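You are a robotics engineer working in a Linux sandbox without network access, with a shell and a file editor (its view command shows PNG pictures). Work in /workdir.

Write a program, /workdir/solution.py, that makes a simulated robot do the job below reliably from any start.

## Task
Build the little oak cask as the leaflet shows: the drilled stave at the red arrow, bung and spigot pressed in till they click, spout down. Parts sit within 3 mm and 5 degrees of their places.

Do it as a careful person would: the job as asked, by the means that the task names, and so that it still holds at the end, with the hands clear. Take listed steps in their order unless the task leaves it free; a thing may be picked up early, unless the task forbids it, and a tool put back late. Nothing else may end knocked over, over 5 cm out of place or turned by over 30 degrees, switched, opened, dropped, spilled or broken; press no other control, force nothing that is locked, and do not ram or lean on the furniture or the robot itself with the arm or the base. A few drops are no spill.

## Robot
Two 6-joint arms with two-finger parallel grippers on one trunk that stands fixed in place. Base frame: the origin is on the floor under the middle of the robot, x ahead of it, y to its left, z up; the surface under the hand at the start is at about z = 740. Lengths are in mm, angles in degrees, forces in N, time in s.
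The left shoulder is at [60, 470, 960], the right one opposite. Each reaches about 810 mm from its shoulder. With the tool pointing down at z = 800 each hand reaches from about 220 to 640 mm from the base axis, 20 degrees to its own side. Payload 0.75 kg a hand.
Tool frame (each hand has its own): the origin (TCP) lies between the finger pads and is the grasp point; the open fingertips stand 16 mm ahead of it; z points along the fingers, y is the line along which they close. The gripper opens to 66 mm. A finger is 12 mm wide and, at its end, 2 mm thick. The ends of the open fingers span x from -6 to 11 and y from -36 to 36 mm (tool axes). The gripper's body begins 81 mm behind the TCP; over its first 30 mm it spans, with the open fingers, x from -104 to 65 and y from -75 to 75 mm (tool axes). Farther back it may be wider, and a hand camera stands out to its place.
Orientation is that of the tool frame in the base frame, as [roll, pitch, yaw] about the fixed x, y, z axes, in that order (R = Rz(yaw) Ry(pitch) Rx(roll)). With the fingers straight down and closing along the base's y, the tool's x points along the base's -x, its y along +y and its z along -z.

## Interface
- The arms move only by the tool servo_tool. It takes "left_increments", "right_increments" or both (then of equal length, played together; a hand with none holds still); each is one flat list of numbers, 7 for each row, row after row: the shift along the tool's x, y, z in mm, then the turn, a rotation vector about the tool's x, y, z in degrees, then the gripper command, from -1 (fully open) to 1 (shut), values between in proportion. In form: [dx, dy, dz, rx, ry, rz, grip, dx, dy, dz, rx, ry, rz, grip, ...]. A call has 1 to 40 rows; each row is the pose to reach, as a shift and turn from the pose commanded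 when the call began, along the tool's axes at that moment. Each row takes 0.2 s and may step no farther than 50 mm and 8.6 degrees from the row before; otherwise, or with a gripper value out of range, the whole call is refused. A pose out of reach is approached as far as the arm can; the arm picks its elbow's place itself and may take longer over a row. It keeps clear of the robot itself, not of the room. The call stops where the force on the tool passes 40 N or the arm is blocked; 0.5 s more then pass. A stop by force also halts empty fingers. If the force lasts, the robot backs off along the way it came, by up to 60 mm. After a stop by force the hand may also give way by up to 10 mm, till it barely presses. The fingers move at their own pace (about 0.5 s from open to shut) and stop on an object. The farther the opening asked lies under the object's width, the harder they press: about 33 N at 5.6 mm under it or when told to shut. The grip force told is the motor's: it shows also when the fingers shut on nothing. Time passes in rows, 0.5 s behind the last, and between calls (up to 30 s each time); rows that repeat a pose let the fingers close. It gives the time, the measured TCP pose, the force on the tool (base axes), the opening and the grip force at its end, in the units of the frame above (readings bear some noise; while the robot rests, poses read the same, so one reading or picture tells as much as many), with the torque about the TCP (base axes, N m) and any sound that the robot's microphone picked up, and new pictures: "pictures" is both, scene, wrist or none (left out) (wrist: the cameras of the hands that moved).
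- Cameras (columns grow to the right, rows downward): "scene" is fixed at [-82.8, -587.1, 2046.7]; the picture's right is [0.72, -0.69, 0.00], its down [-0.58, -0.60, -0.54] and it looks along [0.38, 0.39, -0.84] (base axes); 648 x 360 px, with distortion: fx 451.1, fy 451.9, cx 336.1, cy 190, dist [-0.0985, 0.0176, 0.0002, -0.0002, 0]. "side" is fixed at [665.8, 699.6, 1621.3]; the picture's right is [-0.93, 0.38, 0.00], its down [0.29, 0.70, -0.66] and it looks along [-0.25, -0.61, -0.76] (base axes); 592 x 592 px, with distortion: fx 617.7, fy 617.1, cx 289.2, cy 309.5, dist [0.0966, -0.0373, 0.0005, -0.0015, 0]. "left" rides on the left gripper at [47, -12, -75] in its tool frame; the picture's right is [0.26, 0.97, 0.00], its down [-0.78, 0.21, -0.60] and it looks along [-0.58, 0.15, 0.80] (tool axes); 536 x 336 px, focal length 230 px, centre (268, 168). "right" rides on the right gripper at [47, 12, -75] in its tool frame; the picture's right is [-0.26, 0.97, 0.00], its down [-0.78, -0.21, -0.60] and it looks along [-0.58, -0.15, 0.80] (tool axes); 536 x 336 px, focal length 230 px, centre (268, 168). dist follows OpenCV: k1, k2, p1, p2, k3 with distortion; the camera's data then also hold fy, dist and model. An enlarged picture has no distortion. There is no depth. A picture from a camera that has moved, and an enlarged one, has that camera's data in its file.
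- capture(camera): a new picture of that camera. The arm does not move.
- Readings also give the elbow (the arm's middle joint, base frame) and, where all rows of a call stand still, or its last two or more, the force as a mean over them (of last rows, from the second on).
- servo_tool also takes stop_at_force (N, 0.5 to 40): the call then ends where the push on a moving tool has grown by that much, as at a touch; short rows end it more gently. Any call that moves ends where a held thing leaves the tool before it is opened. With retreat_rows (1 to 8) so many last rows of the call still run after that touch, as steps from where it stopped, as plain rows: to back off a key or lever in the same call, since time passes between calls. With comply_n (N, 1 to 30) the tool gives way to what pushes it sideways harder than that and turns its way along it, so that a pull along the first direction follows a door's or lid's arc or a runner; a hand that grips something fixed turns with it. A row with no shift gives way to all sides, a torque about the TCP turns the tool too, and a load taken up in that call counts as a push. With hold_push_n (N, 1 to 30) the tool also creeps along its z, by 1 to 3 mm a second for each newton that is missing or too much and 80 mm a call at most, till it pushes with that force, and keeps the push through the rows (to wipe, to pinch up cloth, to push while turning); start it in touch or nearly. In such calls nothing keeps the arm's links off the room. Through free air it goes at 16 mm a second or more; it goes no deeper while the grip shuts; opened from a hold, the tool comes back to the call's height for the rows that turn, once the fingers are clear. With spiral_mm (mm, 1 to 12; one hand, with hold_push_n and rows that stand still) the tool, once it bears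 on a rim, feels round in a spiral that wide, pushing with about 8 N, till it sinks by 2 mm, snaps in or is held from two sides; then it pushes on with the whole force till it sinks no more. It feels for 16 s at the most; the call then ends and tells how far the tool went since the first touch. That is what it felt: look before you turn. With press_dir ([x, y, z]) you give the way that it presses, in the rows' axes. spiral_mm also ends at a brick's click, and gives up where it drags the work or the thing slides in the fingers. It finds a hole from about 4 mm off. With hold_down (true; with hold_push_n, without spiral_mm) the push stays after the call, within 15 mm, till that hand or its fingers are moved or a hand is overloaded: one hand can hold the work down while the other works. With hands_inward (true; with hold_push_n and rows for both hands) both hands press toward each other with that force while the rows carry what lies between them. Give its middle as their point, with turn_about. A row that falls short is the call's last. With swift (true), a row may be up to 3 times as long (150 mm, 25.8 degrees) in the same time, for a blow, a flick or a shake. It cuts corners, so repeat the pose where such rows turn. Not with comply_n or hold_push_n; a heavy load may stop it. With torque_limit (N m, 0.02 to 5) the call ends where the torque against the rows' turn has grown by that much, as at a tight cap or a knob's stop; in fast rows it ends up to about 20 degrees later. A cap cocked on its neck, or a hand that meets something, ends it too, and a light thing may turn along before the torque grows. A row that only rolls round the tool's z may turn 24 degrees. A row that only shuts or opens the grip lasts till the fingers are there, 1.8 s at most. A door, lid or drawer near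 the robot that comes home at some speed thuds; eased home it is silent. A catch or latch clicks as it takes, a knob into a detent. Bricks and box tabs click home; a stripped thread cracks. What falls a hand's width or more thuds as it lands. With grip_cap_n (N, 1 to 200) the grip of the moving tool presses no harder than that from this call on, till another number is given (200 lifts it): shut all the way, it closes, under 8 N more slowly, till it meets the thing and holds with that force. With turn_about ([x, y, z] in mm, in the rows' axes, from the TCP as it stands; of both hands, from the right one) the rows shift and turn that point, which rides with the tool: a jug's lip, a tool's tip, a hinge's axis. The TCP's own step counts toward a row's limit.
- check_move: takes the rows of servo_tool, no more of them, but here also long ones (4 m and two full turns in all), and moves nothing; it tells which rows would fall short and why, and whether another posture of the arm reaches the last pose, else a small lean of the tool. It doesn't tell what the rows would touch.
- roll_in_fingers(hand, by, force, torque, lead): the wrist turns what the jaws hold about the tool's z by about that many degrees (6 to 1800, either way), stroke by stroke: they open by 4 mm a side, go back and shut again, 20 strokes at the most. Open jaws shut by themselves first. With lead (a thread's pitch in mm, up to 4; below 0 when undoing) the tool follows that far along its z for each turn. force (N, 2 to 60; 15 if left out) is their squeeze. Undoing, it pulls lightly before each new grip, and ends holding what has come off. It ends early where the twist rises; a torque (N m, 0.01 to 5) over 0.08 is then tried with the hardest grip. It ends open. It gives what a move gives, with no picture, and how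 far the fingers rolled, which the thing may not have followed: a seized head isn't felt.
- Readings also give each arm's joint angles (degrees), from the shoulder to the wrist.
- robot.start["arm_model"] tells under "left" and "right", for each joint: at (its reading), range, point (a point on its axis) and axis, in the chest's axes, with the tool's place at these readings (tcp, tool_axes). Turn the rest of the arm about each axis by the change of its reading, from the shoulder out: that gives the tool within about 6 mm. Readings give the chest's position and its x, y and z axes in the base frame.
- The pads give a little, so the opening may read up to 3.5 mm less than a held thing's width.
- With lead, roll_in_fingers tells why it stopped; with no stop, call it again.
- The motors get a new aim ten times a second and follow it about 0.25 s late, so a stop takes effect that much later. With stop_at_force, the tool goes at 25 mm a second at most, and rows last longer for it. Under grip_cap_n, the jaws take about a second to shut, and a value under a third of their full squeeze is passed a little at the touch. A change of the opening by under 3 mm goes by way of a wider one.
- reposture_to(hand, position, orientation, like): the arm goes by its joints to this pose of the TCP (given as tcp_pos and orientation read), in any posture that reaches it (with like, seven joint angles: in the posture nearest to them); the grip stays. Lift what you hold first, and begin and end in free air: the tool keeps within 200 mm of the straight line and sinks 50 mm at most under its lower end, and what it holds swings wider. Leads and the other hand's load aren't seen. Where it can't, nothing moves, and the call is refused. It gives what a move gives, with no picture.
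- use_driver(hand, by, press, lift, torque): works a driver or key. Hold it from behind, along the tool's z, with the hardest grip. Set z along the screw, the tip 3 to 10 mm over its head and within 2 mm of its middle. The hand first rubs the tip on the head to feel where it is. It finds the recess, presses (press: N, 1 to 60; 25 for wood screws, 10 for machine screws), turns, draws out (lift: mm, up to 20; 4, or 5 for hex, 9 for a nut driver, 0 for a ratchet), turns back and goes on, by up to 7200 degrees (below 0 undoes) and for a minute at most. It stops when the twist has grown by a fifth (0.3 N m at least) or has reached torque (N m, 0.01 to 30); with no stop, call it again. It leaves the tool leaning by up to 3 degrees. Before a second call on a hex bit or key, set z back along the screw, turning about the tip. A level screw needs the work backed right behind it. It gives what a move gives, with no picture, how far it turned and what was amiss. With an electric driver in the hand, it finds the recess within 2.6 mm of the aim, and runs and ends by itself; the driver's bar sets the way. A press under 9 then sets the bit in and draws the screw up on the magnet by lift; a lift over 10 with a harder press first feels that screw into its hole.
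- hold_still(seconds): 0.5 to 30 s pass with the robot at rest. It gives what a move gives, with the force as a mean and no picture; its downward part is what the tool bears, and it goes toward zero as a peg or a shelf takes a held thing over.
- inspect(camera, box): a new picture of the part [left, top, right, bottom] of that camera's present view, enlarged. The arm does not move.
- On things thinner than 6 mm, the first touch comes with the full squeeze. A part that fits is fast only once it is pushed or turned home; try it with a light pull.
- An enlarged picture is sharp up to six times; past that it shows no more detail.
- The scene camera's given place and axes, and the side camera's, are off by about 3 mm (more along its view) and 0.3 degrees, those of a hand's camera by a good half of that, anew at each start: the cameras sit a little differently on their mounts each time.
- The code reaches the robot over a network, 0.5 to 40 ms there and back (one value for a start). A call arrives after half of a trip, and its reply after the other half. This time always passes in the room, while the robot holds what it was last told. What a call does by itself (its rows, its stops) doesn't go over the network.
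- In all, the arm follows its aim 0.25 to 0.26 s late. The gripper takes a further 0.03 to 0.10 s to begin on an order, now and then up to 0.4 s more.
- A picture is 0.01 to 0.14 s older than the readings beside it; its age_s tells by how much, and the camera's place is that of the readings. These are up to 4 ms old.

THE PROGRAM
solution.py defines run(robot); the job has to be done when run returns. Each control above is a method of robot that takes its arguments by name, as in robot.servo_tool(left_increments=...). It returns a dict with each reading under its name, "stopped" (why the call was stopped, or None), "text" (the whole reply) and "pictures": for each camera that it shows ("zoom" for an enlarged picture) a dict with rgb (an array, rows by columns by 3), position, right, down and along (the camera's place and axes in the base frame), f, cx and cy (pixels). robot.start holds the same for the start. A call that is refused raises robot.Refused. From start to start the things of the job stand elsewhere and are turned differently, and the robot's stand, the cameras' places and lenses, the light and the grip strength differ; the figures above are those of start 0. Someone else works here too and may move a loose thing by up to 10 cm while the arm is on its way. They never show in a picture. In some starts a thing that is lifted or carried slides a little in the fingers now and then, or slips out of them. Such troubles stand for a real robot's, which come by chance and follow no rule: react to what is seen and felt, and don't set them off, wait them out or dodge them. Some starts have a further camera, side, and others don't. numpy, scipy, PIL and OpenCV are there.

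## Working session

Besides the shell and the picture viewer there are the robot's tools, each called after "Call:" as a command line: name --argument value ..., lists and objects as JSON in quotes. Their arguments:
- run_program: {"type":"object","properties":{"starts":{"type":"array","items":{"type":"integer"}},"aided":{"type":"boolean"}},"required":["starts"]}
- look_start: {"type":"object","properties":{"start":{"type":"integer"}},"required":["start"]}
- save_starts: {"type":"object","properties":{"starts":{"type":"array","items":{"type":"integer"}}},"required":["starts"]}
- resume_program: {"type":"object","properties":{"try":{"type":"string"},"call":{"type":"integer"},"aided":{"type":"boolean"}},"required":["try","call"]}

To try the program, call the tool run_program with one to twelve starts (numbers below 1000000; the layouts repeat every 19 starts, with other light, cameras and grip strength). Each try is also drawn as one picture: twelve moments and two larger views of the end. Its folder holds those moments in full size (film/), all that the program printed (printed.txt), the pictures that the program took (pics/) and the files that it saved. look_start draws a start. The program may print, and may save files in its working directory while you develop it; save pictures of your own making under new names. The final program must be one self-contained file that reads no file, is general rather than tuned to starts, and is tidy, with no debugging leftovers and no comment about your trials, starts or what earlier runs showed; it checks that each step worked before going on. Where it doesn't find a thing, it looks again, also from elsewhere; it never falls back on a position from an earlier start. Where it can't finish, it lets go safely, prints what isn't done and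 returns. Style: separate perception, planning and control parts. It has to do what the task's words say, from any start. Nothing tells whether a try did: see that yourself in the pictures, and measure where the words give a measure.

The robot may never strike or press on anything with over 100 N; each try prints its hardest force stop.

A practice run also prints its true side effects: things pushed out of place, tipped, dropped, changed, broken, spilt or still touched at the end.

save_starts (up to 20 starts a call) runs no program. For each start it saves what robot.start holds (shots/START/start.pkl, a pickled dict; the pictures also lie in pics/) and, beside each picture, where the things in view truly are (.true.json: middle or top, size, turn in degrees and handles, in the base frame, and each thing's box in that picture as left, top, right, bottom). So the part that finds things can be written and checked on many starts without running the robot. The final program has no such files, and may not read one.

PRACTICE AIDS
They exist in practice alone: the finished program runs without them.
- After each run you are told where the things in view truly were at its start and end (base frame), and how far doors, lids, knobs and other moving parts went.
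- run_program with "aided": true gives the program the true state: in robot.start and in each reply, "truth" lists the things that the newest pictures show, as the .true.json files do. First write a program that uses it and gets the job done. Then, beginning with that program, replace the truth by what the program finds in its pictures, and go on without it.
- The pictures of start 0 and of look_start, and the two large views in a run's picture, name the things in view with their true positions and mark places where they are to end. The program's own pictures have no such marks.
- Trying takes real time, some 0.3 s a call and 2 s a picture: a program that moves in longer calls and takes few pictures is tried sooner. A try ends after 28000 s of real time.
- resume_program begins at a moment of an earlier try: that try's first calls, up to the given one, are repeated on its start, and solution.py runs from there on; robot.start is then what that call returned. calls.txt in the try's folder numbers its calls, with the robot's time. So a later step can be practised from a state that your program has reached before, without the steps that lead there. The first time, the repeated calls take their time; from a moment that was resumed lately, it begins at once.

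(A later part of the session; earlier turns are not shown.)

```bash
cd /workdir && cat src/d_vision.py src/e_world.py
```

```text
# ======================================================================================
# Perception: laying the edges of known shapes onto the edges in pictures.
# ======================================================================================

EDGE_BY_CHANCE = 0.25


class View:
    """A picture without distortion, and the pose of its camera (x right, y down, z ahead)."""

    def __init__(self, picture, at=None, occluders=()):
        self.rgb, self.focal = picture["rgb"], picture["f"]
        self.middle = np.array([picture["cx"], picture["cy"]]) - 0.5
        self.size = np.array(self.rgb.shape[1::-1])
        self.pose, self.occluders = at, list(occluders)
        if "dist" in picture:
            lens, ideal = (np.array([[self.focal, 0, self.middle[0]], [0, fy, self.middle[1]], [0, 0, 1]])
                           for fy in (picture["fy"], self.focal))
            self.rgb = cv2.undistort(self.rgb, lens, np.asarray(picture["dist"]), None, ideal)
        self._ridges = {}

    @cached_property
    def tensor(self):
        smooth = cv2.GaussianBlur(np.log(self.rgb.astype(np.float32) + 25), (0, 0), 0.9)
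        gx, gy = cv2.Scharr(smooth, -1, 1, 0) / 32, cv2.Scharr(smooth, -1, 0, 1) / 32
        return np.stack([dot(gx, gx), dot(gx, gy), dot(gy, gy)], -1)

    def seen_from(self, origin):
        """The same view, with its poses given in another frame."""
        other, back = copy.copy(self), inv(origin)
        other.pose, other._ridges = back @ self.pose, {}
        other.occluders = [body.moved(back) for body in self.occluders]
        return other

    @property
    def eye(self):
        return self.pose[:3, 3]

    def project(self, points):
        local = apply(inv(self.pose), points)
        return local[..., :2] / np.maximum(local[..., 2:], 1) * self.focal + self.middle

    def rays(self, pixels):
        flat = (np.asarray(pixels, float) - self.middle) / self.focal
        return unit(np.concatenate([flat, np.ones_like(flat[..., :1])], -1)) @ self.pose[:3, :3].T

    def shows(self, points, bodies=()):
        pixels = self.project(points)
        seen = (((pixels > 3) & (pixels < self.size - 4)).all(-1)
                & ((points - self.eye) @ self.pose[:3, 2] > 20))
        seen[seen] = ~(hidden_by(bodies, self.eye, points[seen])
                       | hidden_by(self.occluders, self.eye, points[seen], 1.0))
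        return seen

    @cached_property
    def middle_shade(self):
        """The green level that lies halfway between charred and bare oak."""
        return 0.45 * np.percentile(self.rgb[::4, ::4, 1], 92) + 1

    def lightness(self, pixels):
        """From -1 for dark to 1 for light."""
        u, v = np.round(pixels).astype(int).T
        return np.clip(2.5 * np.log((self.rgb[v, u, 1] + 1.0) / self.middle_shade), -1, 1)

    @staticmethod
    def _edge_strength(tensor, nx, ny):
        """The squared contrast across a line with this normal, and how like an edge it is (0 to 1)."""
        across = np.maximum(tensor[..., 0] * nx * nx + tensor[..., 1] * 2 * nx * ny
                            + tensor[..., 2] * ny * ny, 0)
        along = tensor[..., 0] + tensor[..., 2] - across
        return across, (across / (across + 6 * along + 0.03 ** 2)) ** 2

    def ridge_maps(self, blur):
        """For eight directions, how much more edge lies near each pixel than in its surroundings."""
        maps = []
        for nx, ny, _ in heading(22.5 * np.arange(8)).tolist():
            across, strength = self._edge_strength(self.tensor, nx, ny)
            strength *= across > cv2.blur(across, (5, 5))
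            ridge = cv2.GaussianBlur(strength, (0, 0), blur) - cv2.blur(strength, (int(8 * blur + 7) | 1,) * 2)
            maps.append(np.pad(ridge[1:-1, 1:-1], 1))
        return np.array(maps)

    def ridges(self, blur):
        if blur not in self._ridges:
            self._ridges[blur] = self.ridge_maps(blur).astype(np.float16)
        return self._ridges[blur]

    def edges_near(self, pixels, normals, reach):
        """The offsets and strengths of the edges that cross each pixel's normal."""
        offsets = np.arange(-reach, reach + 0.01, 0.75)
        grid = (pixels[:, None] + normals[:, None] * offsets[:, None]).astype(np.float32)
        tensor = cv2.remap(self.tensor, grid[..., 0], grid[..., 1], cv2.INTER_CUBIC)
        across, strength = self._edge_strength(tensor, normals[:, :1], normals[:, 1:])
        contrast = np.sqrt(across)
        before, at, after = contrast[:, :-2], contrast[:, 1:-1], contrast[:, 2:]
        fine = 0.5 * (before - after) / np.minimum(before - 2 * at + after, -1e-9)
        strength = np.clip(strength[:, 1:-1], 0, 1) * ((at > before) & (at >= after))
        best = np.argsort(-strength, 1)[:, :int(reach / 2) + 1]
        return (np.take_along_axis(offsets[1:-1] + 0.75 * np.clip(fine, -0.5, 0.5), best, 1),
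                np.take_along_axis(strength, best, 1))


class Outline:
    """The edge points of a body that a view should show, weighted by how sparse they are there."""

    def __init__(self, view, body, others):
        shape, self.view = body.shape, view
        chosen = shape.facing(apply(inv(body.pose), view.eye))
        chosen = chosen[view.shows(apply(body.pose, shape.points[chosen]), [body, *others])]
        self.points, self.tangents, self.centre = shape.points[chosen], shape.tangents[chosen], shape.centre
        pixels, normals, _ = self.linearise(body.pose)
        self.directions = np.round(np.arctan2(normals[:, 1], normals[:, 0]) / np.pi * 8).astype(int) % 8
        self.weights = 1 / cKDTree(pixels).query_ball_point(pixels, 2.5, return_length=True)

    def linearise(self, at):
        """The points' pixels, their edges' normals, and how a twist moves them along those."""
        view, points = self.view, apply(at, self.points)
        pixels = view.project(points)
        along = unit(view.project(points + 0.1 * self.tangents @ at[:3, :3].T) - pixels)
        normals = along[:, ::-1] * [-1, 1]
        depth = np.maximum((points - view.eye) @ view.pose[:3, 2:3], 1)
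        slopes = (np.c_[normals * view.focal, -dot(normals, pixels - view.middle)] / depth
                  @ view.pose[:3, :3].T)
        return pixels, normals, np.c_[slopes, np.radians(np.cross(points - apply(at, self.centre), slopes))]

    def ridge_score(self, poses, blur, most=250):
        step = len(self.points) // most + 1
        local = apply((inv(self.view.pose) @ poses).astype(np.float32), self.points[::step])
        pixels = local[..., :2] * (self.view.focal / np.maximum(local[..., 2:], 1)) + (self.view.middle + 0.5)
        pixels = np.clip(pixels, 0, self.view.size - 1).astype(np.int32)
        found = self.view.ridges(blur)[self.directions[::step], pixels[..., 1], pixels[..., 0]]
        return found.astype(np.float32) @ self.weights[::step] * step


@dataclass
class Fit:
    """A pose found for a body. score grows with the edges met; share is the part that was met."""
    pose: np.ndarray
    spread: np.ndarray
    score: float = 0.0
    share: float = 0.0
    lead: float = 0.0


def outlines_of(views, body, others):
    return [o for o in (Outline(view, body, others) for view in views) if len(o.points)]


def refine(views, body, start, spread, others, reaches=(7, 3.5), tolerance=0.8):
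    """Draw the body from the start onto the nearest edges; spread is the doubt in body.pose."""
    shape, at, stiffness = body.shape, start, np.linalg.inv(spread)
    for reach in reaches:
        outlines = outlines_of(views, Body(body.name, shape, at), others)
        if not outlines:
            return Fit(start, spread)
        rows = []
        for outline in outlines:
            pixels, normals, slopes = outline.linearise(at)
            rows.append((slopes, *outline.view.edges_near(pixels, normals, reach), outline.weights))
        slopes, offsets, strengths, weights = map(np.concatenate, zip(*rows))
        so_far, twist = shape.twist(body.pose, at), np.zeros(6)
        for width in np.geomspace(max(reach / 2.5, tolerance), tolerance, 7):
            match = strengths * np.exp(-0.5 * ((offsets - (slopes @ twist)[:, None]) / width) ** 2)
            match *= (weights / (match.sum(1) + 0.15) / (2 * width ** 2))[:, None]
            information = (slopes.T * match.sum(1)) @ slopes + stiffness
            twist = np.linalg.solve(information, slopes.T @ dot(match, offsets) - stiffness @ so_far)
        at = shape.nudged(at, twist)
    met = (strengths * np.exp(-0.5 * ((offsets - (slopes @ twist)[:, None]) / (1.25 * tolerance)) ** 2)).max(1)
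    surprise = (so_far + twist) @ stiffness @ (so_far + twist) / 2
    return Fit(at, np.linalg.inv(information), weights @ (met - EDGE_BY_CHANCE) - surprise / 2,
               weights @ met / weights.sum())


def locate(views, body, spread, others=(), tries=4, samples=2000, tolerance=0.8):
    """The best pose of a body within its doubt; lead tells how far it beats any other pose."""
    shape, outlines = body.shape, outlines_of(views, body, others)
    if not outlines:
        return Fit(body.pose, spread)
    slopes = np.vstack([outline.linearise(body.pose)[2] for outline in outlines])
    slopes = np.linalg.qr(slopes, mode="r") / np.sqrt(len(slopes))
    root = np.linalg.cholesky(spread)
    _, pixel_doubts, axes = np.linalg.svd(slopes @ root)
    root = root @ axes[:len(pixel_doubts)].T
    starts = [body.pose]
    if pixel_doubts[0] > 0.8:
        random = np.random.default_rng(0)
        count = int(min(samples, 60 * np.prod(1 + pixel_doubts)))
        draws, step = np.zeros((1, len(pixel_doubts))), 1.3 * np.ones(len(pixel_doubts))
        for fineness in (1, 0.4, 0.15):
            draws = np.vstack([draws, draws[random.integers(len(draws), size=count)]
                               + step * random.normal(size=(count, len(step)))])
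            blur = min((1, 2, 4), key=lambda b: abs(b - fineness * (0.5 + pixel_doubts[0] / 4)))
            poses = shape.nudged(body.pose, draws @ root.T)
            scores = (sum(outline.ridge_score(poses, blur) for outline in outlines) * (1 + blur)
                      - dot(draws, draws) / 4)
            draws = draws[distinct(draws * pixel_doubts, scores, 1.5, 16)]
            step, count = np.minimum(0.6, 1.2 * blur / pixel_doubts), count // 2 + 50
        starts += list(shape.nudged(body.pose, draws[:tries] @ root.T))
    fits = sorted((refine(views, body, start, spread, others, tolerance=tolerance) for start in starts),
                  key=lambda fit: -fit.score)
    best = refine(views, body, fits[0].pose, spread, others, (3.5,), tolerance)
    rivals = [fit.score for fit in fits if norm(slopes @ shape.twist(best.pose, fit.pose)) > 2]
    best.lead = best.score - max([0, *rivals])
    return best


def distinct(places, scores, apart, most):
    """The indices of the best-scored places, leaving out any that lie near a better one."""
    chosen, left = [], np.argsort(-scores)
    while len(left) and len(chosen) < most:
        chosen.append(left[0])
        left = left[norm(places[left] - places[left[0]]) > apart]
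    return chosen


# ======================================================================================
# Perception: one Kalman filter over the arms' errors, the cameras' mounts and all things.
# ======================================================================================

FIXED_CAMERAS = ("scene", "side")


def doubt(mm, degrees):
    """The covariance of a twist, from one size or three for its shift and for its turn."""
    return np.diag(np.r_[np.broadcast_to(mm, 3), np.broadcast_to(degrees, 3)] ** 2.0)


IN_FRONT, IN_FRONT_DOUBT = pose([520, 0, 740 - TABLE_LEVEL]), doubt([50, 70, 4], [0.1, 0.1, 2])


def camera_pose(picture):
    return frame(picture["position"], picture["along"], picture["down"])


def hand_bodies(hand, tool, opening):
    return [Body(hand, PALM, tool),
            *[Body(hand, FINGERS[side], tool @ pose(side * opening / 2 * Y)) for side in (1, -1)]]


def arm_bodies(hand, tool, elbow, opening):
    """The palm, the two fingers, the forearm and the upper arm."""
    wrist = apply(tool, -HAND_LENGTH * Z)
    sideways = np.cross(Z, wrist - SHOULDER[hand])
    return hand_bodies(hand, tool, opening) + [Body(hand, LIMB, frame(elbow, wrist - elbow, sideways)),
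                                               Body(hand, LIMB, frame(SHOULDER[hand], elbow - SHOULDER[hand], sideways))]


class Thing(Body):
    """A body whose pose is estimated: against the kit, or in the hand that holds it."""

    def __init__(self, name, shape, slot):
        super().__init__(name, shape, np.eye(4))
        self.slot, self.anchor, self.holder, self.seated, self.drilled = slot, np.eye(4), None, False, 0.0


class World:
    def __init__(self, start):
        self.state, self.spread = np.zeros(0), np.zeros((0, 0))
        self.things, self.joints, self.opening = [], {}, {}
        self.arm_slots = {hand: self._new_slot(np.diag(ARM_ERROR_SIZE ** 2)) for hand in HANDS}
        self.mounts = dict(CAMERA_MOUNT)
        self.camera_slots = {hand: self._new_slot(doubt(1.7, 0.2)) for hand in HANDS}
        for name in FIXED_CAMERAS:
            if name in start["pictures"]:
                self.mounts[name] = camera_pose(start["pictures"][name])
                self.camera_slots[name] = self._new_slot(doubt([3, 3, 6], 0.3))
        self.free_slots = []
        self.kit = Thing("kit", KIT, self._new_slot(IN_FRONT_DOUBT))
        self.kit.anchor = IN_FRONT
        self.things.append(self.kit)
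        self.read(start)

    def _new_slot(self, spread):
        self.state = np.r_[self.state, np.zeros(len(spread))]
        self.spread = block_diag(self.spread, spread)
        return np.arange(len(self.state) - len(spread), len(self.state))

    def read(self, reply):
        """Take in new readings. A joint that has moved lies anywhere in its play again."""
        for hand in HANDS:
            axes = Rotation.from_euler("xyz", reply[hand + "_orientation"], degrees=True).as_matrix()
            joints = backward(hand, pose(reply[hand + "_tcp_pos"], axes))
            if hand in self.joints:
                play = self.arm_slots[hand][PLAY]
                kept = np.exp(-np.abs(joints - self.joints[hand]) / 1.5)
                self.state[play] *= kept
                self.spread[play] *= kept[:, None]
                self.spread[:, play] *= kept
                self.spread[play, play] += ARM_ERROR_SIZE[PLAY] ** 2 * (1 - kept ** 2)
            self.joints[hand], self.opening[hand] = joints, reply[hand + "_gripper_width"]
        self._refresh()

    def reach(self, hand, joints):
        """Where the tool and the elbow truly are at these readings."""
        return forward(hand, joints, self.state[self.arm_slots[hand]])

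    def posture(self, hand, tool):
        """The readings at which the tool truly has this pose."""
        errors = self.state[self.arm_slots[hand]]
        aim = pose(-errors[SHIFT]) @ tool
        for _ in range(2):
            joints = backward(hand, aim) - errors[OFFSET] - errors[PLAY]
            aim = aim @ inv(forward(hand, joints, errors)[0]) @ tool
        return backward(hand, aim) - errors[OFFSET] - errors[PLAY]

    def tool(self, hand, state=None):
        state = self.state if state is None else state
        return forward(hand, self.joints[hand], state[..., self.arm_slots[hand]])[0]

    def mount(self, name, state=None):
        twist = (self.state if state is None else state)[..., self.camera_slots[name]]
        return self.mounts[name] @ pose(twist[..., :3], rot(twist[..., 3:]))

    def camera(self, name, state=None):
        return self.tool(name, state) @ self.mount(name, state) if name in HANDS else self.mount(name, state)

    def _pose_of(self, thing, state):
        twist = state[..., thing.slot]
        if thing.holder:
            return self.tool(thing.holder, state) @ nudged(pose(PAD), twist) @ pose(-PAD) @ thing.anchor
        placed = thing.shape.nudged(thing.anchor, twist)
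        return placed if thing is self.kit else self._pose_of(self.kit, state) @ placed

    def _refresh(self):
        for thing in self.things:
            thing.pose = self._pose_of(thing, self.state)

    def on_kit(self, at):
        """A pose as it reads in the kit's frame."""
        return inv(self.kit.pose) @ at

    def add(self, name, shape, at, spread):
        thing = Thing(name, shape, self.free_slots.pop() if self.free_slots else self._new_slot(spread))
        self.things.append(thing)
        self.put(thing, at, spread)
        return thing

    def forget(self, thing):
        self.things.remove(thing)
        self.free_slots.append(thing.slot)

    def put(self, thing, at, spread, holder=None):
        """Start afresh on a thing. The doubt of a held one is about the pads, in the tool's axes."""
        thing.holder, thing.anchor = holder, inv(self.tool(holder) if holder else self.kit.pose) @ at
        self.state[thing.slot] = self.spread[thing.slot] = self.spread[:, thing.slot] = 0
        self.loosen(thing, spread)
        self._refresh()

    def loosen(self, thing, spread):
        self.spread[np.ix_(thing.slot, thing.slot)] += spread

    def held_by(self, hand):
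        return [thing for thing in self.things if thing.holder == hand]

    def arm(self, hand):
        return arm_bodies(hand, *self.reach(hand, self.joints[hand]), self.opening[hand])

    def in_the_way(self, name):
        """The parts of the robot that can hide things from this camera."""
        return [body for hand in HANDS for body in self.arm(hand)
                if hand != name or body.shape in FINGERS.values()]

    def view(self, name, picture):
        return View(picture, self.camera(name), self.in_the_way(name))

    def measure(self, name, view, thing, sure=(4.0, 0.3, 1.5), **search):
        """Find a thing in the view just taken by this camera, and learn from it if it is clear."""
        others = [other for other in self.things if other is not thing]
        noise, ray = doubt(0.15, 0.08), thing.centre - view.eye
        noise[:3, :3] += np.outer(ray, ray) * (0 if thing is self.kit else 0.003) ** 2
        return self._measure(name, view, thing, lambda state: self._pose_of(thing, state),
                             others, sure, noise, search)

    def measure_fingers(self, hand, view):
        """Learn where the camera sits on the hand from the open fingers in its view."""
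        view = copy.copy(view)
        view.occluders = []
        return self._measure(hand, view, Body(hand, OPEN_FINGERS, self.tool(hand)),
                             lambda state: self.tool(hand, state), [], (8.0, 0.35, 2.0), doubt(0.5, 0.5), {})

    def _measure(self, name, view, body, pose_of, others, sure, noise, search):
        camera, start = self.camera(name), pose_of(self.state)

        def seeming_twist(state):
            return body.shape.twist(start, camera @ inv(self.camera(name, state)) @ pose_of(state))

        slopes = seeming_twist(self.state + 0.01 * np.eye(len(self.state))).T / 0.01
        expected = slopes @ self.spread @ slopes.T + noise
        view.pose = camera
        fit = locate([view], body, expected, others, **search)
        if np.any(np.array([fit.score, fit.share, fit.lead]) < sure):
            return None
        gain = self.spread @ slopes.T @ np.linalg.inv(expected)
        seen, change = body.shape.twist(start, fit.pose), np.zeros(len(self.state))
        for _ in range(3):
            change = gain @ (seen - seeming_twist(self.state + change) + slopes @ change)
        self.state += change
        self.spread -= gain @ (expected - fit.spread) @ gain.T
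        self.spread = (self.spread + self.spread.T) / 2
        self._refresh()
        view.pose, view.occluders = self.camera(name), self.in_the_way(name)
        return fit

    def doubt_between(self, thing, point, other):
        """The covariance of a point that rides on a thing, as placed in the other's frame."""
        def place(state):
            return apply(inv(self._pose_of(other, state)) @ self._pose_of(thing, state), point)

        slopes = (place(self.state + 0.01 * np.eye(len(self.state))) - place(self.state)).T / 0.01
        return slopes @ self.spread @ slopes.T
```

```bash
cd /workdir && cat src/f_find.py src/g1_plan.py
```

```text
# ======================================================================================
# Perception: finding parts whose place is not known, from several views.
# ======================================================================================

WORK_SPACE = np.array([[TABLE_EDGE - 4, -560, TABLE_LEVEL + 3], [330, 640, 220]])
STRAIGHT_EDGE = Shape(marks=[(np.array([-40 * Z, 40 * Z]), np.array([X, -X]))],
                      blocks=[box(-1, 1, -1, 1, -40, 40)], spacing=7)
LENGTHWISE = (np.abs(STAVE.tangents[:, 2]) > 0.9) & ~STAVE.rounded
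STAVE_WAIST = np.flatnonzero(LENGTHWISE & (np.abs(STAVE.points[:, 2] - 75) < 55))[::7]
STAVE_EDGES = np.r_[np.flatnonzero(LENGTHWISE)[::6], np.flatnonzero(np.abs(STAVE.tangents[:, 2]) < 0.9)[::3]]
STAVE_FLIPS = pose([-0.5, 0, 75]) @ turn(180 * np.array([0 * X, X, Y, Z])) @ pose([0.5, 0, -75])
STAVE_STRAY = np.array([1.3, 1.3, 1, 1.3, 1.3, 6])
HOOP_COLOURS = {"iron hoop": (-1.7, 0.35), "steel hoop": (-0.42, 0.17), "brass hoop": (-0.5, 1.4)}


def in_work_space(points):
    return ((points > WORK_SPACE[0]) & (points < WORK_SPACE[1])).all(-1)


def floor_heights(spots):
    """The height of the kit's topmost surface at each of these spots."""
    heights = np.full(len(spots), TABLE_LEVEL)
    for solid in KIT.solids:
        top = solid.corners[:, 2].max()
        heights[(solid.distance(np.c_[spots, np.full(len(spots), top - 1)]) < 0) & (heights < top)] = top
    return heights


def slides(reach):
    return pose(np.outer(np.arange(-reach, reach + 1, 2.5), Z))


def landmarks(shape, poses):
    """Numbers that lie close together for like poses."""
    return apply(poses, shape.centre + shape.radius * np.array([0.2 * X, 0.6 * Z, -0.6 * Z])).reshape(-1, 9)


def line_coordinates(middles, directions):
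    """Numbers that lie close together for pieces of the same line."""
    squares = directions[:, :, None] * directions[:, None, :]
    return np.c_[middles - 0.85 * directions * dot(middles - middles.mean(0), directions)[:, None],
                 45 * squares.reshape(-1, 9)]


def shade_score(views, body, others):
    """How well the light and the dark patches of a body are borne out."""
    points, normals, shades = np.split(body.shape.patches, [3, 6], 1)
    points, normals, score = apply(body.pose, points), normals @ body.pose[:3, :3].T, 0.0
    for view in views:
        seen = (dot(unit(view.eye - points), normals) > 0.25) & view.shows(points, others)
        score += view.lightness(view.project(points[seen])) @ shades[seen, 0]
    return score


def hoop_metal(views, body, others):
    """Which hoop has the lightness and the warmth of this one's wall."""
    outward = circle(1, 0, 36)
    points = apply(body.pose, body.shape.centre + outward * (body.shape.corners[:, 0].max() - 1))
    colours = [np.zeros((1, 2))]
    for view in views:
        steep = np.abs(dot(unit(view.eye - points), outward @ body.pose[:3, :3].T))
        u, v = np.round(view.project(points[(steep > 0.35) & view.shows(points, others)])).astype(int).T
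        red, green, blue = (view.rgb[v, u] + 8.0).T
        colours.append(np.log(np.c_[green / view.middle_shade, red / blue]))
    colour = np.median(np.vstack(colours), 0)
    return min(HOOP_COLOURS, key=lambda name: norm(colour - HOOP_COLOURS[name]))


def drilled_score(views, at, others):
    """How clearly a stave at this pose shows the tap hole and its ring."""
    return refine(views, Body("", TAP_HOLE_ONLY, at), at, doubt(0.6, 0.2), others, (3,)).score


class Search:
    """Views in the kit's frame, with the edges wiped out that the robot and known things explain."""

    def __init__(self, views, known):
        self.views, self.known = views, []
        self.maps = [self._uncovered_ridges(view) for view in views]
        for body in known:
            self.explain(body)

    @staticmethod
    def _uncovered_ridges(view):
        pixels = np.stack(np.meshgrid(*[np.arange(2, size, 4) for size in view.size]), -1)
        covered = hidden_by(view.occluders, view.eye, view.eye + 2000 * view.rays(pixels), 1.5)
        clear = cv2.resize((~covered).astype(np.uint8), tuple(view.size), interpolation=cv2.INTER_NEAREST)
        return np.clip(view.ridge_maps(1.3) * (200 * clear), -127, 127).astype(np.int8)

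    def explain(self, body):
        for view, maps in zip(self.views, self.maps):
            outline = Outline(view, body, self.known)
            pixels, normals, _ = outline.linearise(body.pose)
            reach = 0.7 * body.shape.spacing * view.focal / norm(apply(body.pose, outline.points) - view.eye)
            along = normals[:, ::-1] * [-1, 1] * reach[:, None]
            strokes = np.round(np.stack([pixels - along, pixels + along], 1)).astype(np.int32)
            for k, ridges in enumerate(maps):
                near = strokes[(outline.directions - k + 1) % 8 <= 2]
                cv2.polylines(ridges.view(np.uint8), list(near), False, 0, 4)
        self.known.append(body)

    def blurred(self):
        """The same search, more forgiving of poses that are a little off."""
        other = copy.copy(self)
        other.maps = [np.array([cv2.GaussianBlur(2 * ridges.astype(np.int16), (0, 0), 2.2) for ridges in maps])
                      for maps in self.maps]
        return other

    def sweep(self, shape, poses, chosen):
        """How much unexplained edge the chosen points of a shape meet at each pose."""
        if len(poses) > 1500:
            return np.concatenate([self.sweep(shape, part, chosen)
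                                   for part in np.array_split(poses, len(poses) // 1500 + 1)])
        points, tangents, normal1, normal2 = (rows[chosen].astype(np.float32) for rows in (
            shape.points, shape.tangents, shape.normal1, shape.normal2))
        scores = np.zeros(len(poses), np.float32)
        for view, maps in zip(self.views, self.maps):
            local = (inv(view.pose) @ poses).astype(np.float32)
            eyes = inv(local)[:, :3, 3].astype(np.float32)
            front1, front2 = (eyes @ normal.T > dot(normal, points) for normal in (normal1, normal2))
            facing = (front1 | front2) & ~(shape.rounded[chosen] & front1 & front2)
            x, y, z = (local[:, k, :3] @ points.T + local[:, k, 3:] for k in range(3))
            dx, dy, dz = (local[:, k, :3] @ tangents.T for k in range(3))
            z = np.maximum(z, 10)
            x, y = x / z, y / z
            length, direction = cv2.cartToPolar(y * dz - dy, dx - x * dz)
            u, v = (np.clip(a * view.focal + (middle + 0.5), 0, size - 1).astype(np.int32)
                    for a, middle, size in zip((x, y), view.middle.tolist(), view.size.tolist()))
            layer = (direction * (8 / np.pi) + 0.5).astype(np.int32) % 8
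            met = maps.ravel().take((layer * maps.shape[1] + v) * maps.shape[2] + u)
            scores += dot(met * facing, np.minimum(length * view.focal / z, 1))
        return scores / 200

    def best_variant(self, shape, poses, changes, chosen):
        """For each pose, the best one that these changes make of it, and its score."""
        tried = poses[:, None] @ changes
        scores = self.sweep(shape, tried.reshape(-1, 4, 4), chosen).reshape(len(poses), -1)
        return tried[np.arange(len(poses)), scores.argmax(1)], scores.max(1)

    def climb(self, shape, poses, chosen, stray, samples=40):
        """Move each pose to a better one nearby."""
        random = np.random.default_rng(0)
        for scale in (1, 0.65, 0.4):
            twists = np.vstack([np.zeros(6), scale * stray * random.normal(size=(samples, 6))])
            poses, scores = self.best_variant(shape, poses, shape.nudged(np.eye(4), twists), chosen)
        return poses, scores

    def overlap(self, shape, poses):
        """How deep the shape lies in the known things at each pose."""
        return np.maximum(-clearance(CORES.get(shape, shape), poses, self.known, 0.0), 0)

    def fit(self, shape, start):
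        fit = refine(self.views, Body("", shape, start), start, doubt(3, 4), self.known, (4, 3))
        fit.score += shade_score(self.views, Body("", shape, fit.pose), self.known)
        fit.score -= 8 * max(self.overlap(shape, fit.pose[None])[0] - 3, 0) ** 2
        fit.score *= in_work_space(apply(fit.pose, shape.centre))
        return fit

    def _segments(self, view, maps):
        """The rays through the ends of a view's unexplained straight edges."""
        grey = cv2.convertScaleAbs(np.log(view.rgb[..., 1:].mean(-1) + 25), alpha=105, beta=-338)
        found = cv2.createLineSegmentDetector().detect(grey)[0]
        ends = np.zeros((0, 2, 2)) if found is None else found.reshape(-1, 2, 2)
        along = ends[:, 1] - ends[:, 0]
        directions = np.round(np.arctan2(along[:, 0], -along[:, 1]) / np.pi * 8).astype(int) % 8
        spots = ends[:, None, 0] + along[:, None] * np.linspace(0.1, 0.9, 9)[:, None]
        u, v = np.clip(spots + 0.5, 0, view.size - 1).astype(int).T
        worth = maps[directions, v, u].mean(0) * (norm(along) - 10)
        return view.rays(ends[[k for k in np.argsort(-worth)[:110] if worth[k] > 0 and norm(along[k]) > 10]])

    def lines(self, most):
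        """Straight edges in space, no longer than a stave, as poses with z along them."""
        segments = [(view.eye, self._segments(view, maps)) for view, maps in zip(self.views, self.maps)]
        middles, directions = [0 * Z], [Z]
        for (eye_a, rays_a), (eye_b, rays_b) in itertools.combinations(segments, 2):
            plane_a, plane_b = (unit(np.cross(rays[:, 0], rays[:, 1])) for rays in (rays_a, rays_b))
            a, b = np.nonzero(np.abs(plane_a @ plane_b.T) < 0.98)
            depth_a = (plane_b[b] @ (eye_b - eye_a))[:, None] / dot(rays_a[a], plane_b[b, None])
            depth_b = (plane_a[a] @ (eye_a - eye_b))[:, None] / dot(rays_b[b], plane_a[a, None])
            ends = np.concatenate([eye_a + rays_a[a] * depth_a[..., None],
                                   eye_b + rays_b[b] * depth_b[..., None]], 1)
            along = unit(ends[:, 1] - ends[:, 0])
            places = dot(ends - ends[:, :1], along[:, None])
            shared = np.minimum(places[:, 2:].max(1), places[:, 1]) - np.maximum(places[:, 2:].min(1), 0)
            good = ((shared > 18) & (np.ptp(places, axis=1) < 175) & (depth_a > 0).all(1)
                    & (depth_b > 0).all(1) & in_work_space(ends.mean(1)))
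            middles.append((ends[:, 0] + along * (places.min(1) + places.max(1))[:, None] / 2)[good])
            directions.append(along[good])
        middles, directions = np.vstack(middles), np.vstack(directions)
        poses = frame(middles, directions, [0.48, 0.6, 0.64])
        scores = self.sweep(STRAIGHT_EDGE, poses, slice(None))
        return poses[distinct(line_coordinates(middles, directions), scores, 5, most)]

    def stave_candidates(self, most):
        """Staves laid along the straight edges, and staves that stand in the racks."""
        lines = self.lines(25 * most + 150)
        rolls = turn(np.outer(np.arange(0, 360, 12), Z))
        rolled = [self.best_variant(STAVE, lines, np.vstack([rolls @ pose([-x, y, -75]),
                                                            rolls @ pose([-x, -y, -75])]), STAVE_WAIST)
                  for x, y in ((STAVE_INSIDE, 14.2), (3.5, 17.6))]
        poses, scores = map(np.concatenate, zip(*rolled))
        poses = poses[distinct(landmarks(STAVE, poses), scores, 10, 14 * most + 60)]
        poses = self.climb(STAVE, poses, STAVE_WAIST, STAVE_STRAY)[0]
        poses = self.best_variant(STAVE, poses, np.vstack([slides(55), slides(55) @ STAVE_FLIPS[1]]), STAVE_EDGES)[0]
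        leans = np.array([turn([sideways, lean, 0]) @ turn(way * Z)
                          for way in (0, 180) for lean in range(-7, 8) for sideways in (-2, 0, 2)])
        racked = self.best_variant(STAVE, pose(RACK_SLOTS), leans, STAVE_EDGES)[0]
        return np.vstack([poses[in_work_space(apply(poses, STAVE.centre))], racked])

    def fit_stave(self, start):
        """Fit a stave either end first and either face up."""
        poses = start @ STAVE_FLIPS
        for _ in range(2):
            poses = self.climb(STAVE, poses, STAVE_EDGES, STAVE_STRAY, 60)[0]
            poses, scores = self.best_variant(STAVE, poses, slides(20), STAVE_EDGES)
        fits = [self.fit(STAVE, at) for at in poses[scores >= scores.max() - 0.25 * abs(scores.max())]]
        return max(fits, key=lambda fit: fit.score)

    def staves(self, wanted):
        """Up to so many staves, the clearest first; each that is found helps to find the next."""
        found = []
        for least in (65, 48, 48):
            pool, misses, before = self.stave_candidates(wanted - len(found)), 0, len(found)
            while len(found) < wanted and misses < 6:
                pool = pool[self.overlap(STAVE, pool) < 7]
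                if not len(pool):
                    break
                best = pool[self.sweep(STAVE, pool, STAVE_EDGES).argmax()]
                pool = pool[norm(landmarks(STAVE, pool) - landmarks(STAVE, best)) > 20]
                fit = self.fit_stave(best)
                if fit.score > least:
                    found.append(fit)
                    self.explain(Body("stave", STAVE, fit.pose))
                else:
                    misses += 1
            if len(found) == wanted or (len(found) == before and least < 50):
                break
        return found

    def resting(self, shape, attitudes, zone, most=6):
        """Likely poses of a part that rests within a zone of the kit, turned in one of these ways."""
        spots = np.stack(np.meshgrid(*[np.arange(low, high, 4.0) for low, high in zone.T]), -1).reshape(-1, 2)
        spots = np.c_[spots, floor_heights(spots)]
        attitudes = attitudes @ pose(-shape.centre)
        attitudes = pose(np.outer(-apply(attitudes, shape.corners)[..., 2].min(1), Z)) @ attitudes
        points = np.flatnonzero(~shape.rounded | (shape.radius > 30))
        coarse, few = self.blurred(), points[::len(points) // 50 + 1]
        poses, scores = map(np.concatenate, zip(*[
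            coarse.best_variant(shape, pose(part), attitudes, few)
            for part in np.array_split(spots, len(spots) * len(attitudes) // 20000 + 1)]))
        poses = poses[distinct(apply(poses, shape.centre), scores, 8, 8 * most)]
        stray = np.r_[2, 2, 3, np.full(3, np.clip(300 / shape.radius, 4, 12))]
        poses = coarse.climb(shape, poses, few, stray)[0]
        poses, scores = self.climb(shape, poses, np.arange(0, len(shape.points), len(shape.points) // 150 + 1), stray / 2)
        return poses[distinct(apply(poses, shape.centre), scores, shape.radius / 2, most)]


# ======================================================================================
# Planning: clearances, routes and viewpoints.
# ======================================================================================

FAR = 25.0
TRAVEL_CLEARANCE = 14.0
JOINT_COST = np.array([1, 1, 1, 0.5, 0.6, 0.35])
REST = {"left": np.array([-15.0, -30, 105, 0, 85, 0]), "right": np.array([15.0, -30, 105, 0, 85, 0])}


def clearance(shape, poses, obstacles, far=FAR):
    """For each pose of a shape, its least distance from the obstacles, up to far."""
    least = np.full(len(poses), far)
    middles = apply(poses, shape.centre)
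    for obstacle in obstacles:
        near = np.flatnonzero(norm(middles - obstacle.centre) < shape.radius + obstacle.shape.radius + far)
        if not len(near):
            continue
        relative = inv(obstacle.pose) @ poses[near]
        for piece in shape.bulk:
            centres = apply(relative, piece.centre)
            for solid in obstacle.shape.bulk:
                close = (solid.distance(centres) < piece.radius + least[near]) & (least[near] > -6)
                if close.any():
                    found = solid.distance(apply(relative[close], piece.skin)).min(1)
                    least[near[close]] = np.minimum(least[near[close]], found)
    return least


def hand_clearance(tools, opening, obstacles):
    """The room around a hand at each pose; its body has to keep farther off than its fingers."""
    fingers = [clearance(FINGERS[side], tools @ pose(np.multiply.outer(side * opening / 2, Y)), obstacles)
               for side in (1, -1)]
    return np.min([*fingers, clearance(PALM, tools, obstacles, FAR + 6) - 6], 0)


class Planner:
    def __init__(self, world):
        self.world = world
        self.random = np.random.default_rng(1)
        self.unseen_height = STAVE_HEIGHT

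    def room(self, without=()):
        """The floor, and then everything else that is in nobody's hand."""
        kit = self.world.kit
        return [Body("floor", FLOOR, kit.pose), Body("fixtures", FIXTURES, kit.pose),
                *[thing for thing in self.world.things if thing.holder is None and thing not in (kit, *without)]]

    def surroundings(self, hand, without=()):
        """The room, the other arm and what that holds."""
        return (self.room(without) + self.world.arm(OTHER[hand])
                + [thing for thing in self.world.held_by(OTHER[hand]) if thing not in without])

    def forearms(self, hand, joints):
        return arm_bodies(hand, *self.world.reach(hand, joints), 0)[3].pose

    def arm_clearance(self, hand, joints, obstacles, opening=None, laden=True):
        """The room around the arm and what it holds, in each of these postures."""
        world = self.world
        opening = world.opening[hand] if opening is None else opening
        tools = world.reach(hand, joints)[0]
        gaps = [hand_clearance(tools, opening, obstacles + [STAND]),
                clearance(LIMB, self.forearms(hand, joints), obstacles, FAR + 10) - 10]
        gaps += [clearance(thing.shape, tools @ inv(world.tool(hand)) @ thing.pose, obstacles + [STAND])
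                 for thing in world.held_by(hand) if laden]
        return np.min(gaps, 0)

    def headroom(self, hand, joints):
        """How far the hand and what it holds stay above the height that unseen things may reach."""
        world = self.world
        bodies = hand_bodies(hand, world.tool(hand), FULL_OPENING) + world.held_by(hand)
        corners = np.vstack([apply(inv(world.tool(hand)) @ body.pose, body.shape.corners) for body in bodies])
        return apply(world.reach(hand, joints)[0], corners)[..., 2].min(-1) - world.kit.pose[2, 3] - self.unseen_height

    def line(self, hand, tools):
        """Postures that lead the tool straight through these poses, or None if there are none."""
        steps = []
        for a, b in zip([self.world.tool(hand), *tools], tools):
            mm, degrees = gap(a, b)
            count = int(max(mm / 12, degrees / 4)) + 1
            steps += list(nudged(a, np.outer(np.arange(1, count + 1) / count, twist_between(a, b))))
        joints = np.vstack([self.world.joints[hand], self.world.posture(hand, np.array(steps))])
        smooth = np.abs(np.diff(joints, axis=0)).max() < 25
        return joints[1:] if smooth and room_to_move(joints[1:]).min() > -4 else None

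    def route(self, hand, goal, opening=None):
        """Postures that lead to the goal clear of everything, or None."""
        start, obstacles = self.world.joints[hand], self.surroundings(hand)
        ends = np.array([start, goal])
        tight = np.minimum(self.arm_clearance(hand, ends, obstacles, opening), TRAVEL_CLEARANCE) - 1.5
        end_tools, low = self.world.reach(hand, ends)[0], self.headroom(hand, ends) - 6

        def passable(a, b):
            steps = np.linspace(a, b, int(np.abs((b - a) * JOINT_COST).sum() / 2.5) + 3)
            away = norm(self.world.reach(hand, steps)[0][:, None, :3, 3] - end_tools[:, :3, 3])
            away = np.maximum(away - 15, 0)
            return ((self.headroom(hand, steps) >= np.minimum((low + away / 3).min(1), 0)).all()
                    and (self.arm_clearance(hand, steps, obstacles, opening)
                         >= np.minimum((tight + away / 5).min(1), TRAVEL_CLEARANCE)).all())

        if passable(start, goal):
            return ends[1:]
        backed = [pose(up * Z) @ tool @ pose(-back * Z) for tool in end_tools
                  for up, back in ((0, 50), (50, 0), (120, 0), (50, 70), (200, 0), (120, 120))]
        between = start + self.random.random((40, 1)) * (goal - start)
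        between += self.random.normal([0, -18, 0, 0, 0, 0], [12, 14, 18, 20, 20, 25], (40, 6))
        stops = np.vstack([self.world.posture(hand, np.array(backed)), between, REST[hand]])
        stops = np.clip(stops, JOINT_LOW, JOINT_HIGH)
        stops = np.vstack([ends, stops[self.arm_clearance(hand, stops, obstacles, opening) >= tight.min()]])
        costs, known = norm((stops[:, None] - stops) * JOINT_COST) + 5, set()
        costs[0, 1] = costs[1, 0] = np.inf
        for _ in range(150):
            before = dijkstra(costs, indices=1, return_predecessors=True)[1]
            if before[0] < 0:
                break
            way = [0]
            while way[-1] != 1:
                way.append(before[way[-1]])
            for a, b in zip(way, way[1:]):
                if (a, b) not in known and not passable(stops[a], stops[b]):
                    costs[a, b] = costs[b, a] = np.inf
                    break
                known.add((a, b))
            else:
                return stops[way[1:]]
        return None

    def viewpoint(self, hand, points, known, scenery, obstacles, distances, elevations, opening=FULL_OPENING):
        """The posture from which the hand's camera adds most to what is known of the points.

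        known holds each point's information matrix. Returns (posture, gain) or None.
        """
        world, count = self.world, 2500
        weight = 1 / np.trace(known, axis1=1, axis2=2)
        targets = points[self.random.choice(len(points), count, p=weight / weight.sum())]
        steep = np.radians(self.random.uniform(*elevations, count))[:, None]
        looks = heading(self.random.uniform(-180, 180, count)) * np.cos(steep) - Z * np.sin(steep)
        eyes = targets - looks * self.random.uniform(*distances, count)[:, None]
        in_picture = np.c_[self.random.uniform([-0.3, -0.5], [0.5, -0.05], (count, 2)), np.ones(count)]
        cameras = frame(eyes, looks, self.random.normal(size=(count, 3))) @ inv(frame(0 * Z, in_picture, Y))
        joints = world.posture(hand, cameras @ inv(world.mount(hand)))
        usable = np.flatnonzero(room_to_move(joints) > 3)
        usable = usable[self.headroom(hand, joints[usable]) > 0][:300]
        joints, cameras = joints[usable], cameras[usable]
        local = apply(inv(cameras), points)
        seen = (np.abs(local[..., :2]) < local[..., 2:] * [1.05, 0.66]).all(-1)
        own = hand_bodies(hand, inv(world.mount(hand)), opening)[1:]
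        own += [Body(hand, thing.shape, inv(world.camera(hand)) @ thing.pose) for thing in world.held_by(hand)]
        seen[seen] = ~hidden_by(own, np.zeros(3), local[seen], 2.0)
        eyes, spots = np.broadcast_arrays(cameras[:, None, :3, 3], points)
        seen[seen] = ~hidden_by(scenery, eyes[seen], spots[seen])
        gains = (np.linalg.slogdet(known + bearing_information(eyes, spots) * seen[..., None, None])[1]
                 - np.linalg.slogdet(known)[1]).mean(1)
        effort = norm((joints - world.joints[hand]) * JOINT_COST)
        order = np.argsort(-gains * (1 - effort / 900))
        for batch in np.array_split(order, 8):
            if len(batch):
                free = batch[self.arm_clearance(hand, joints[batch], obstacles, opening) >= FAR]
                if len(free):
                    return joints[free[0]], gains[free[0]]
        return None


def bearing_information(eyes, points):
    """What a look from each eye tells of each point's place, in units of a look from 300 mm."""
    rays = points - eyes
    across = np.eye(3) - unit(rays)[..., None] * unit(rays)[..., None, :]
    return across * (300 / np.maximum(norm(rays), 150))[..., None, None] ** 2
```

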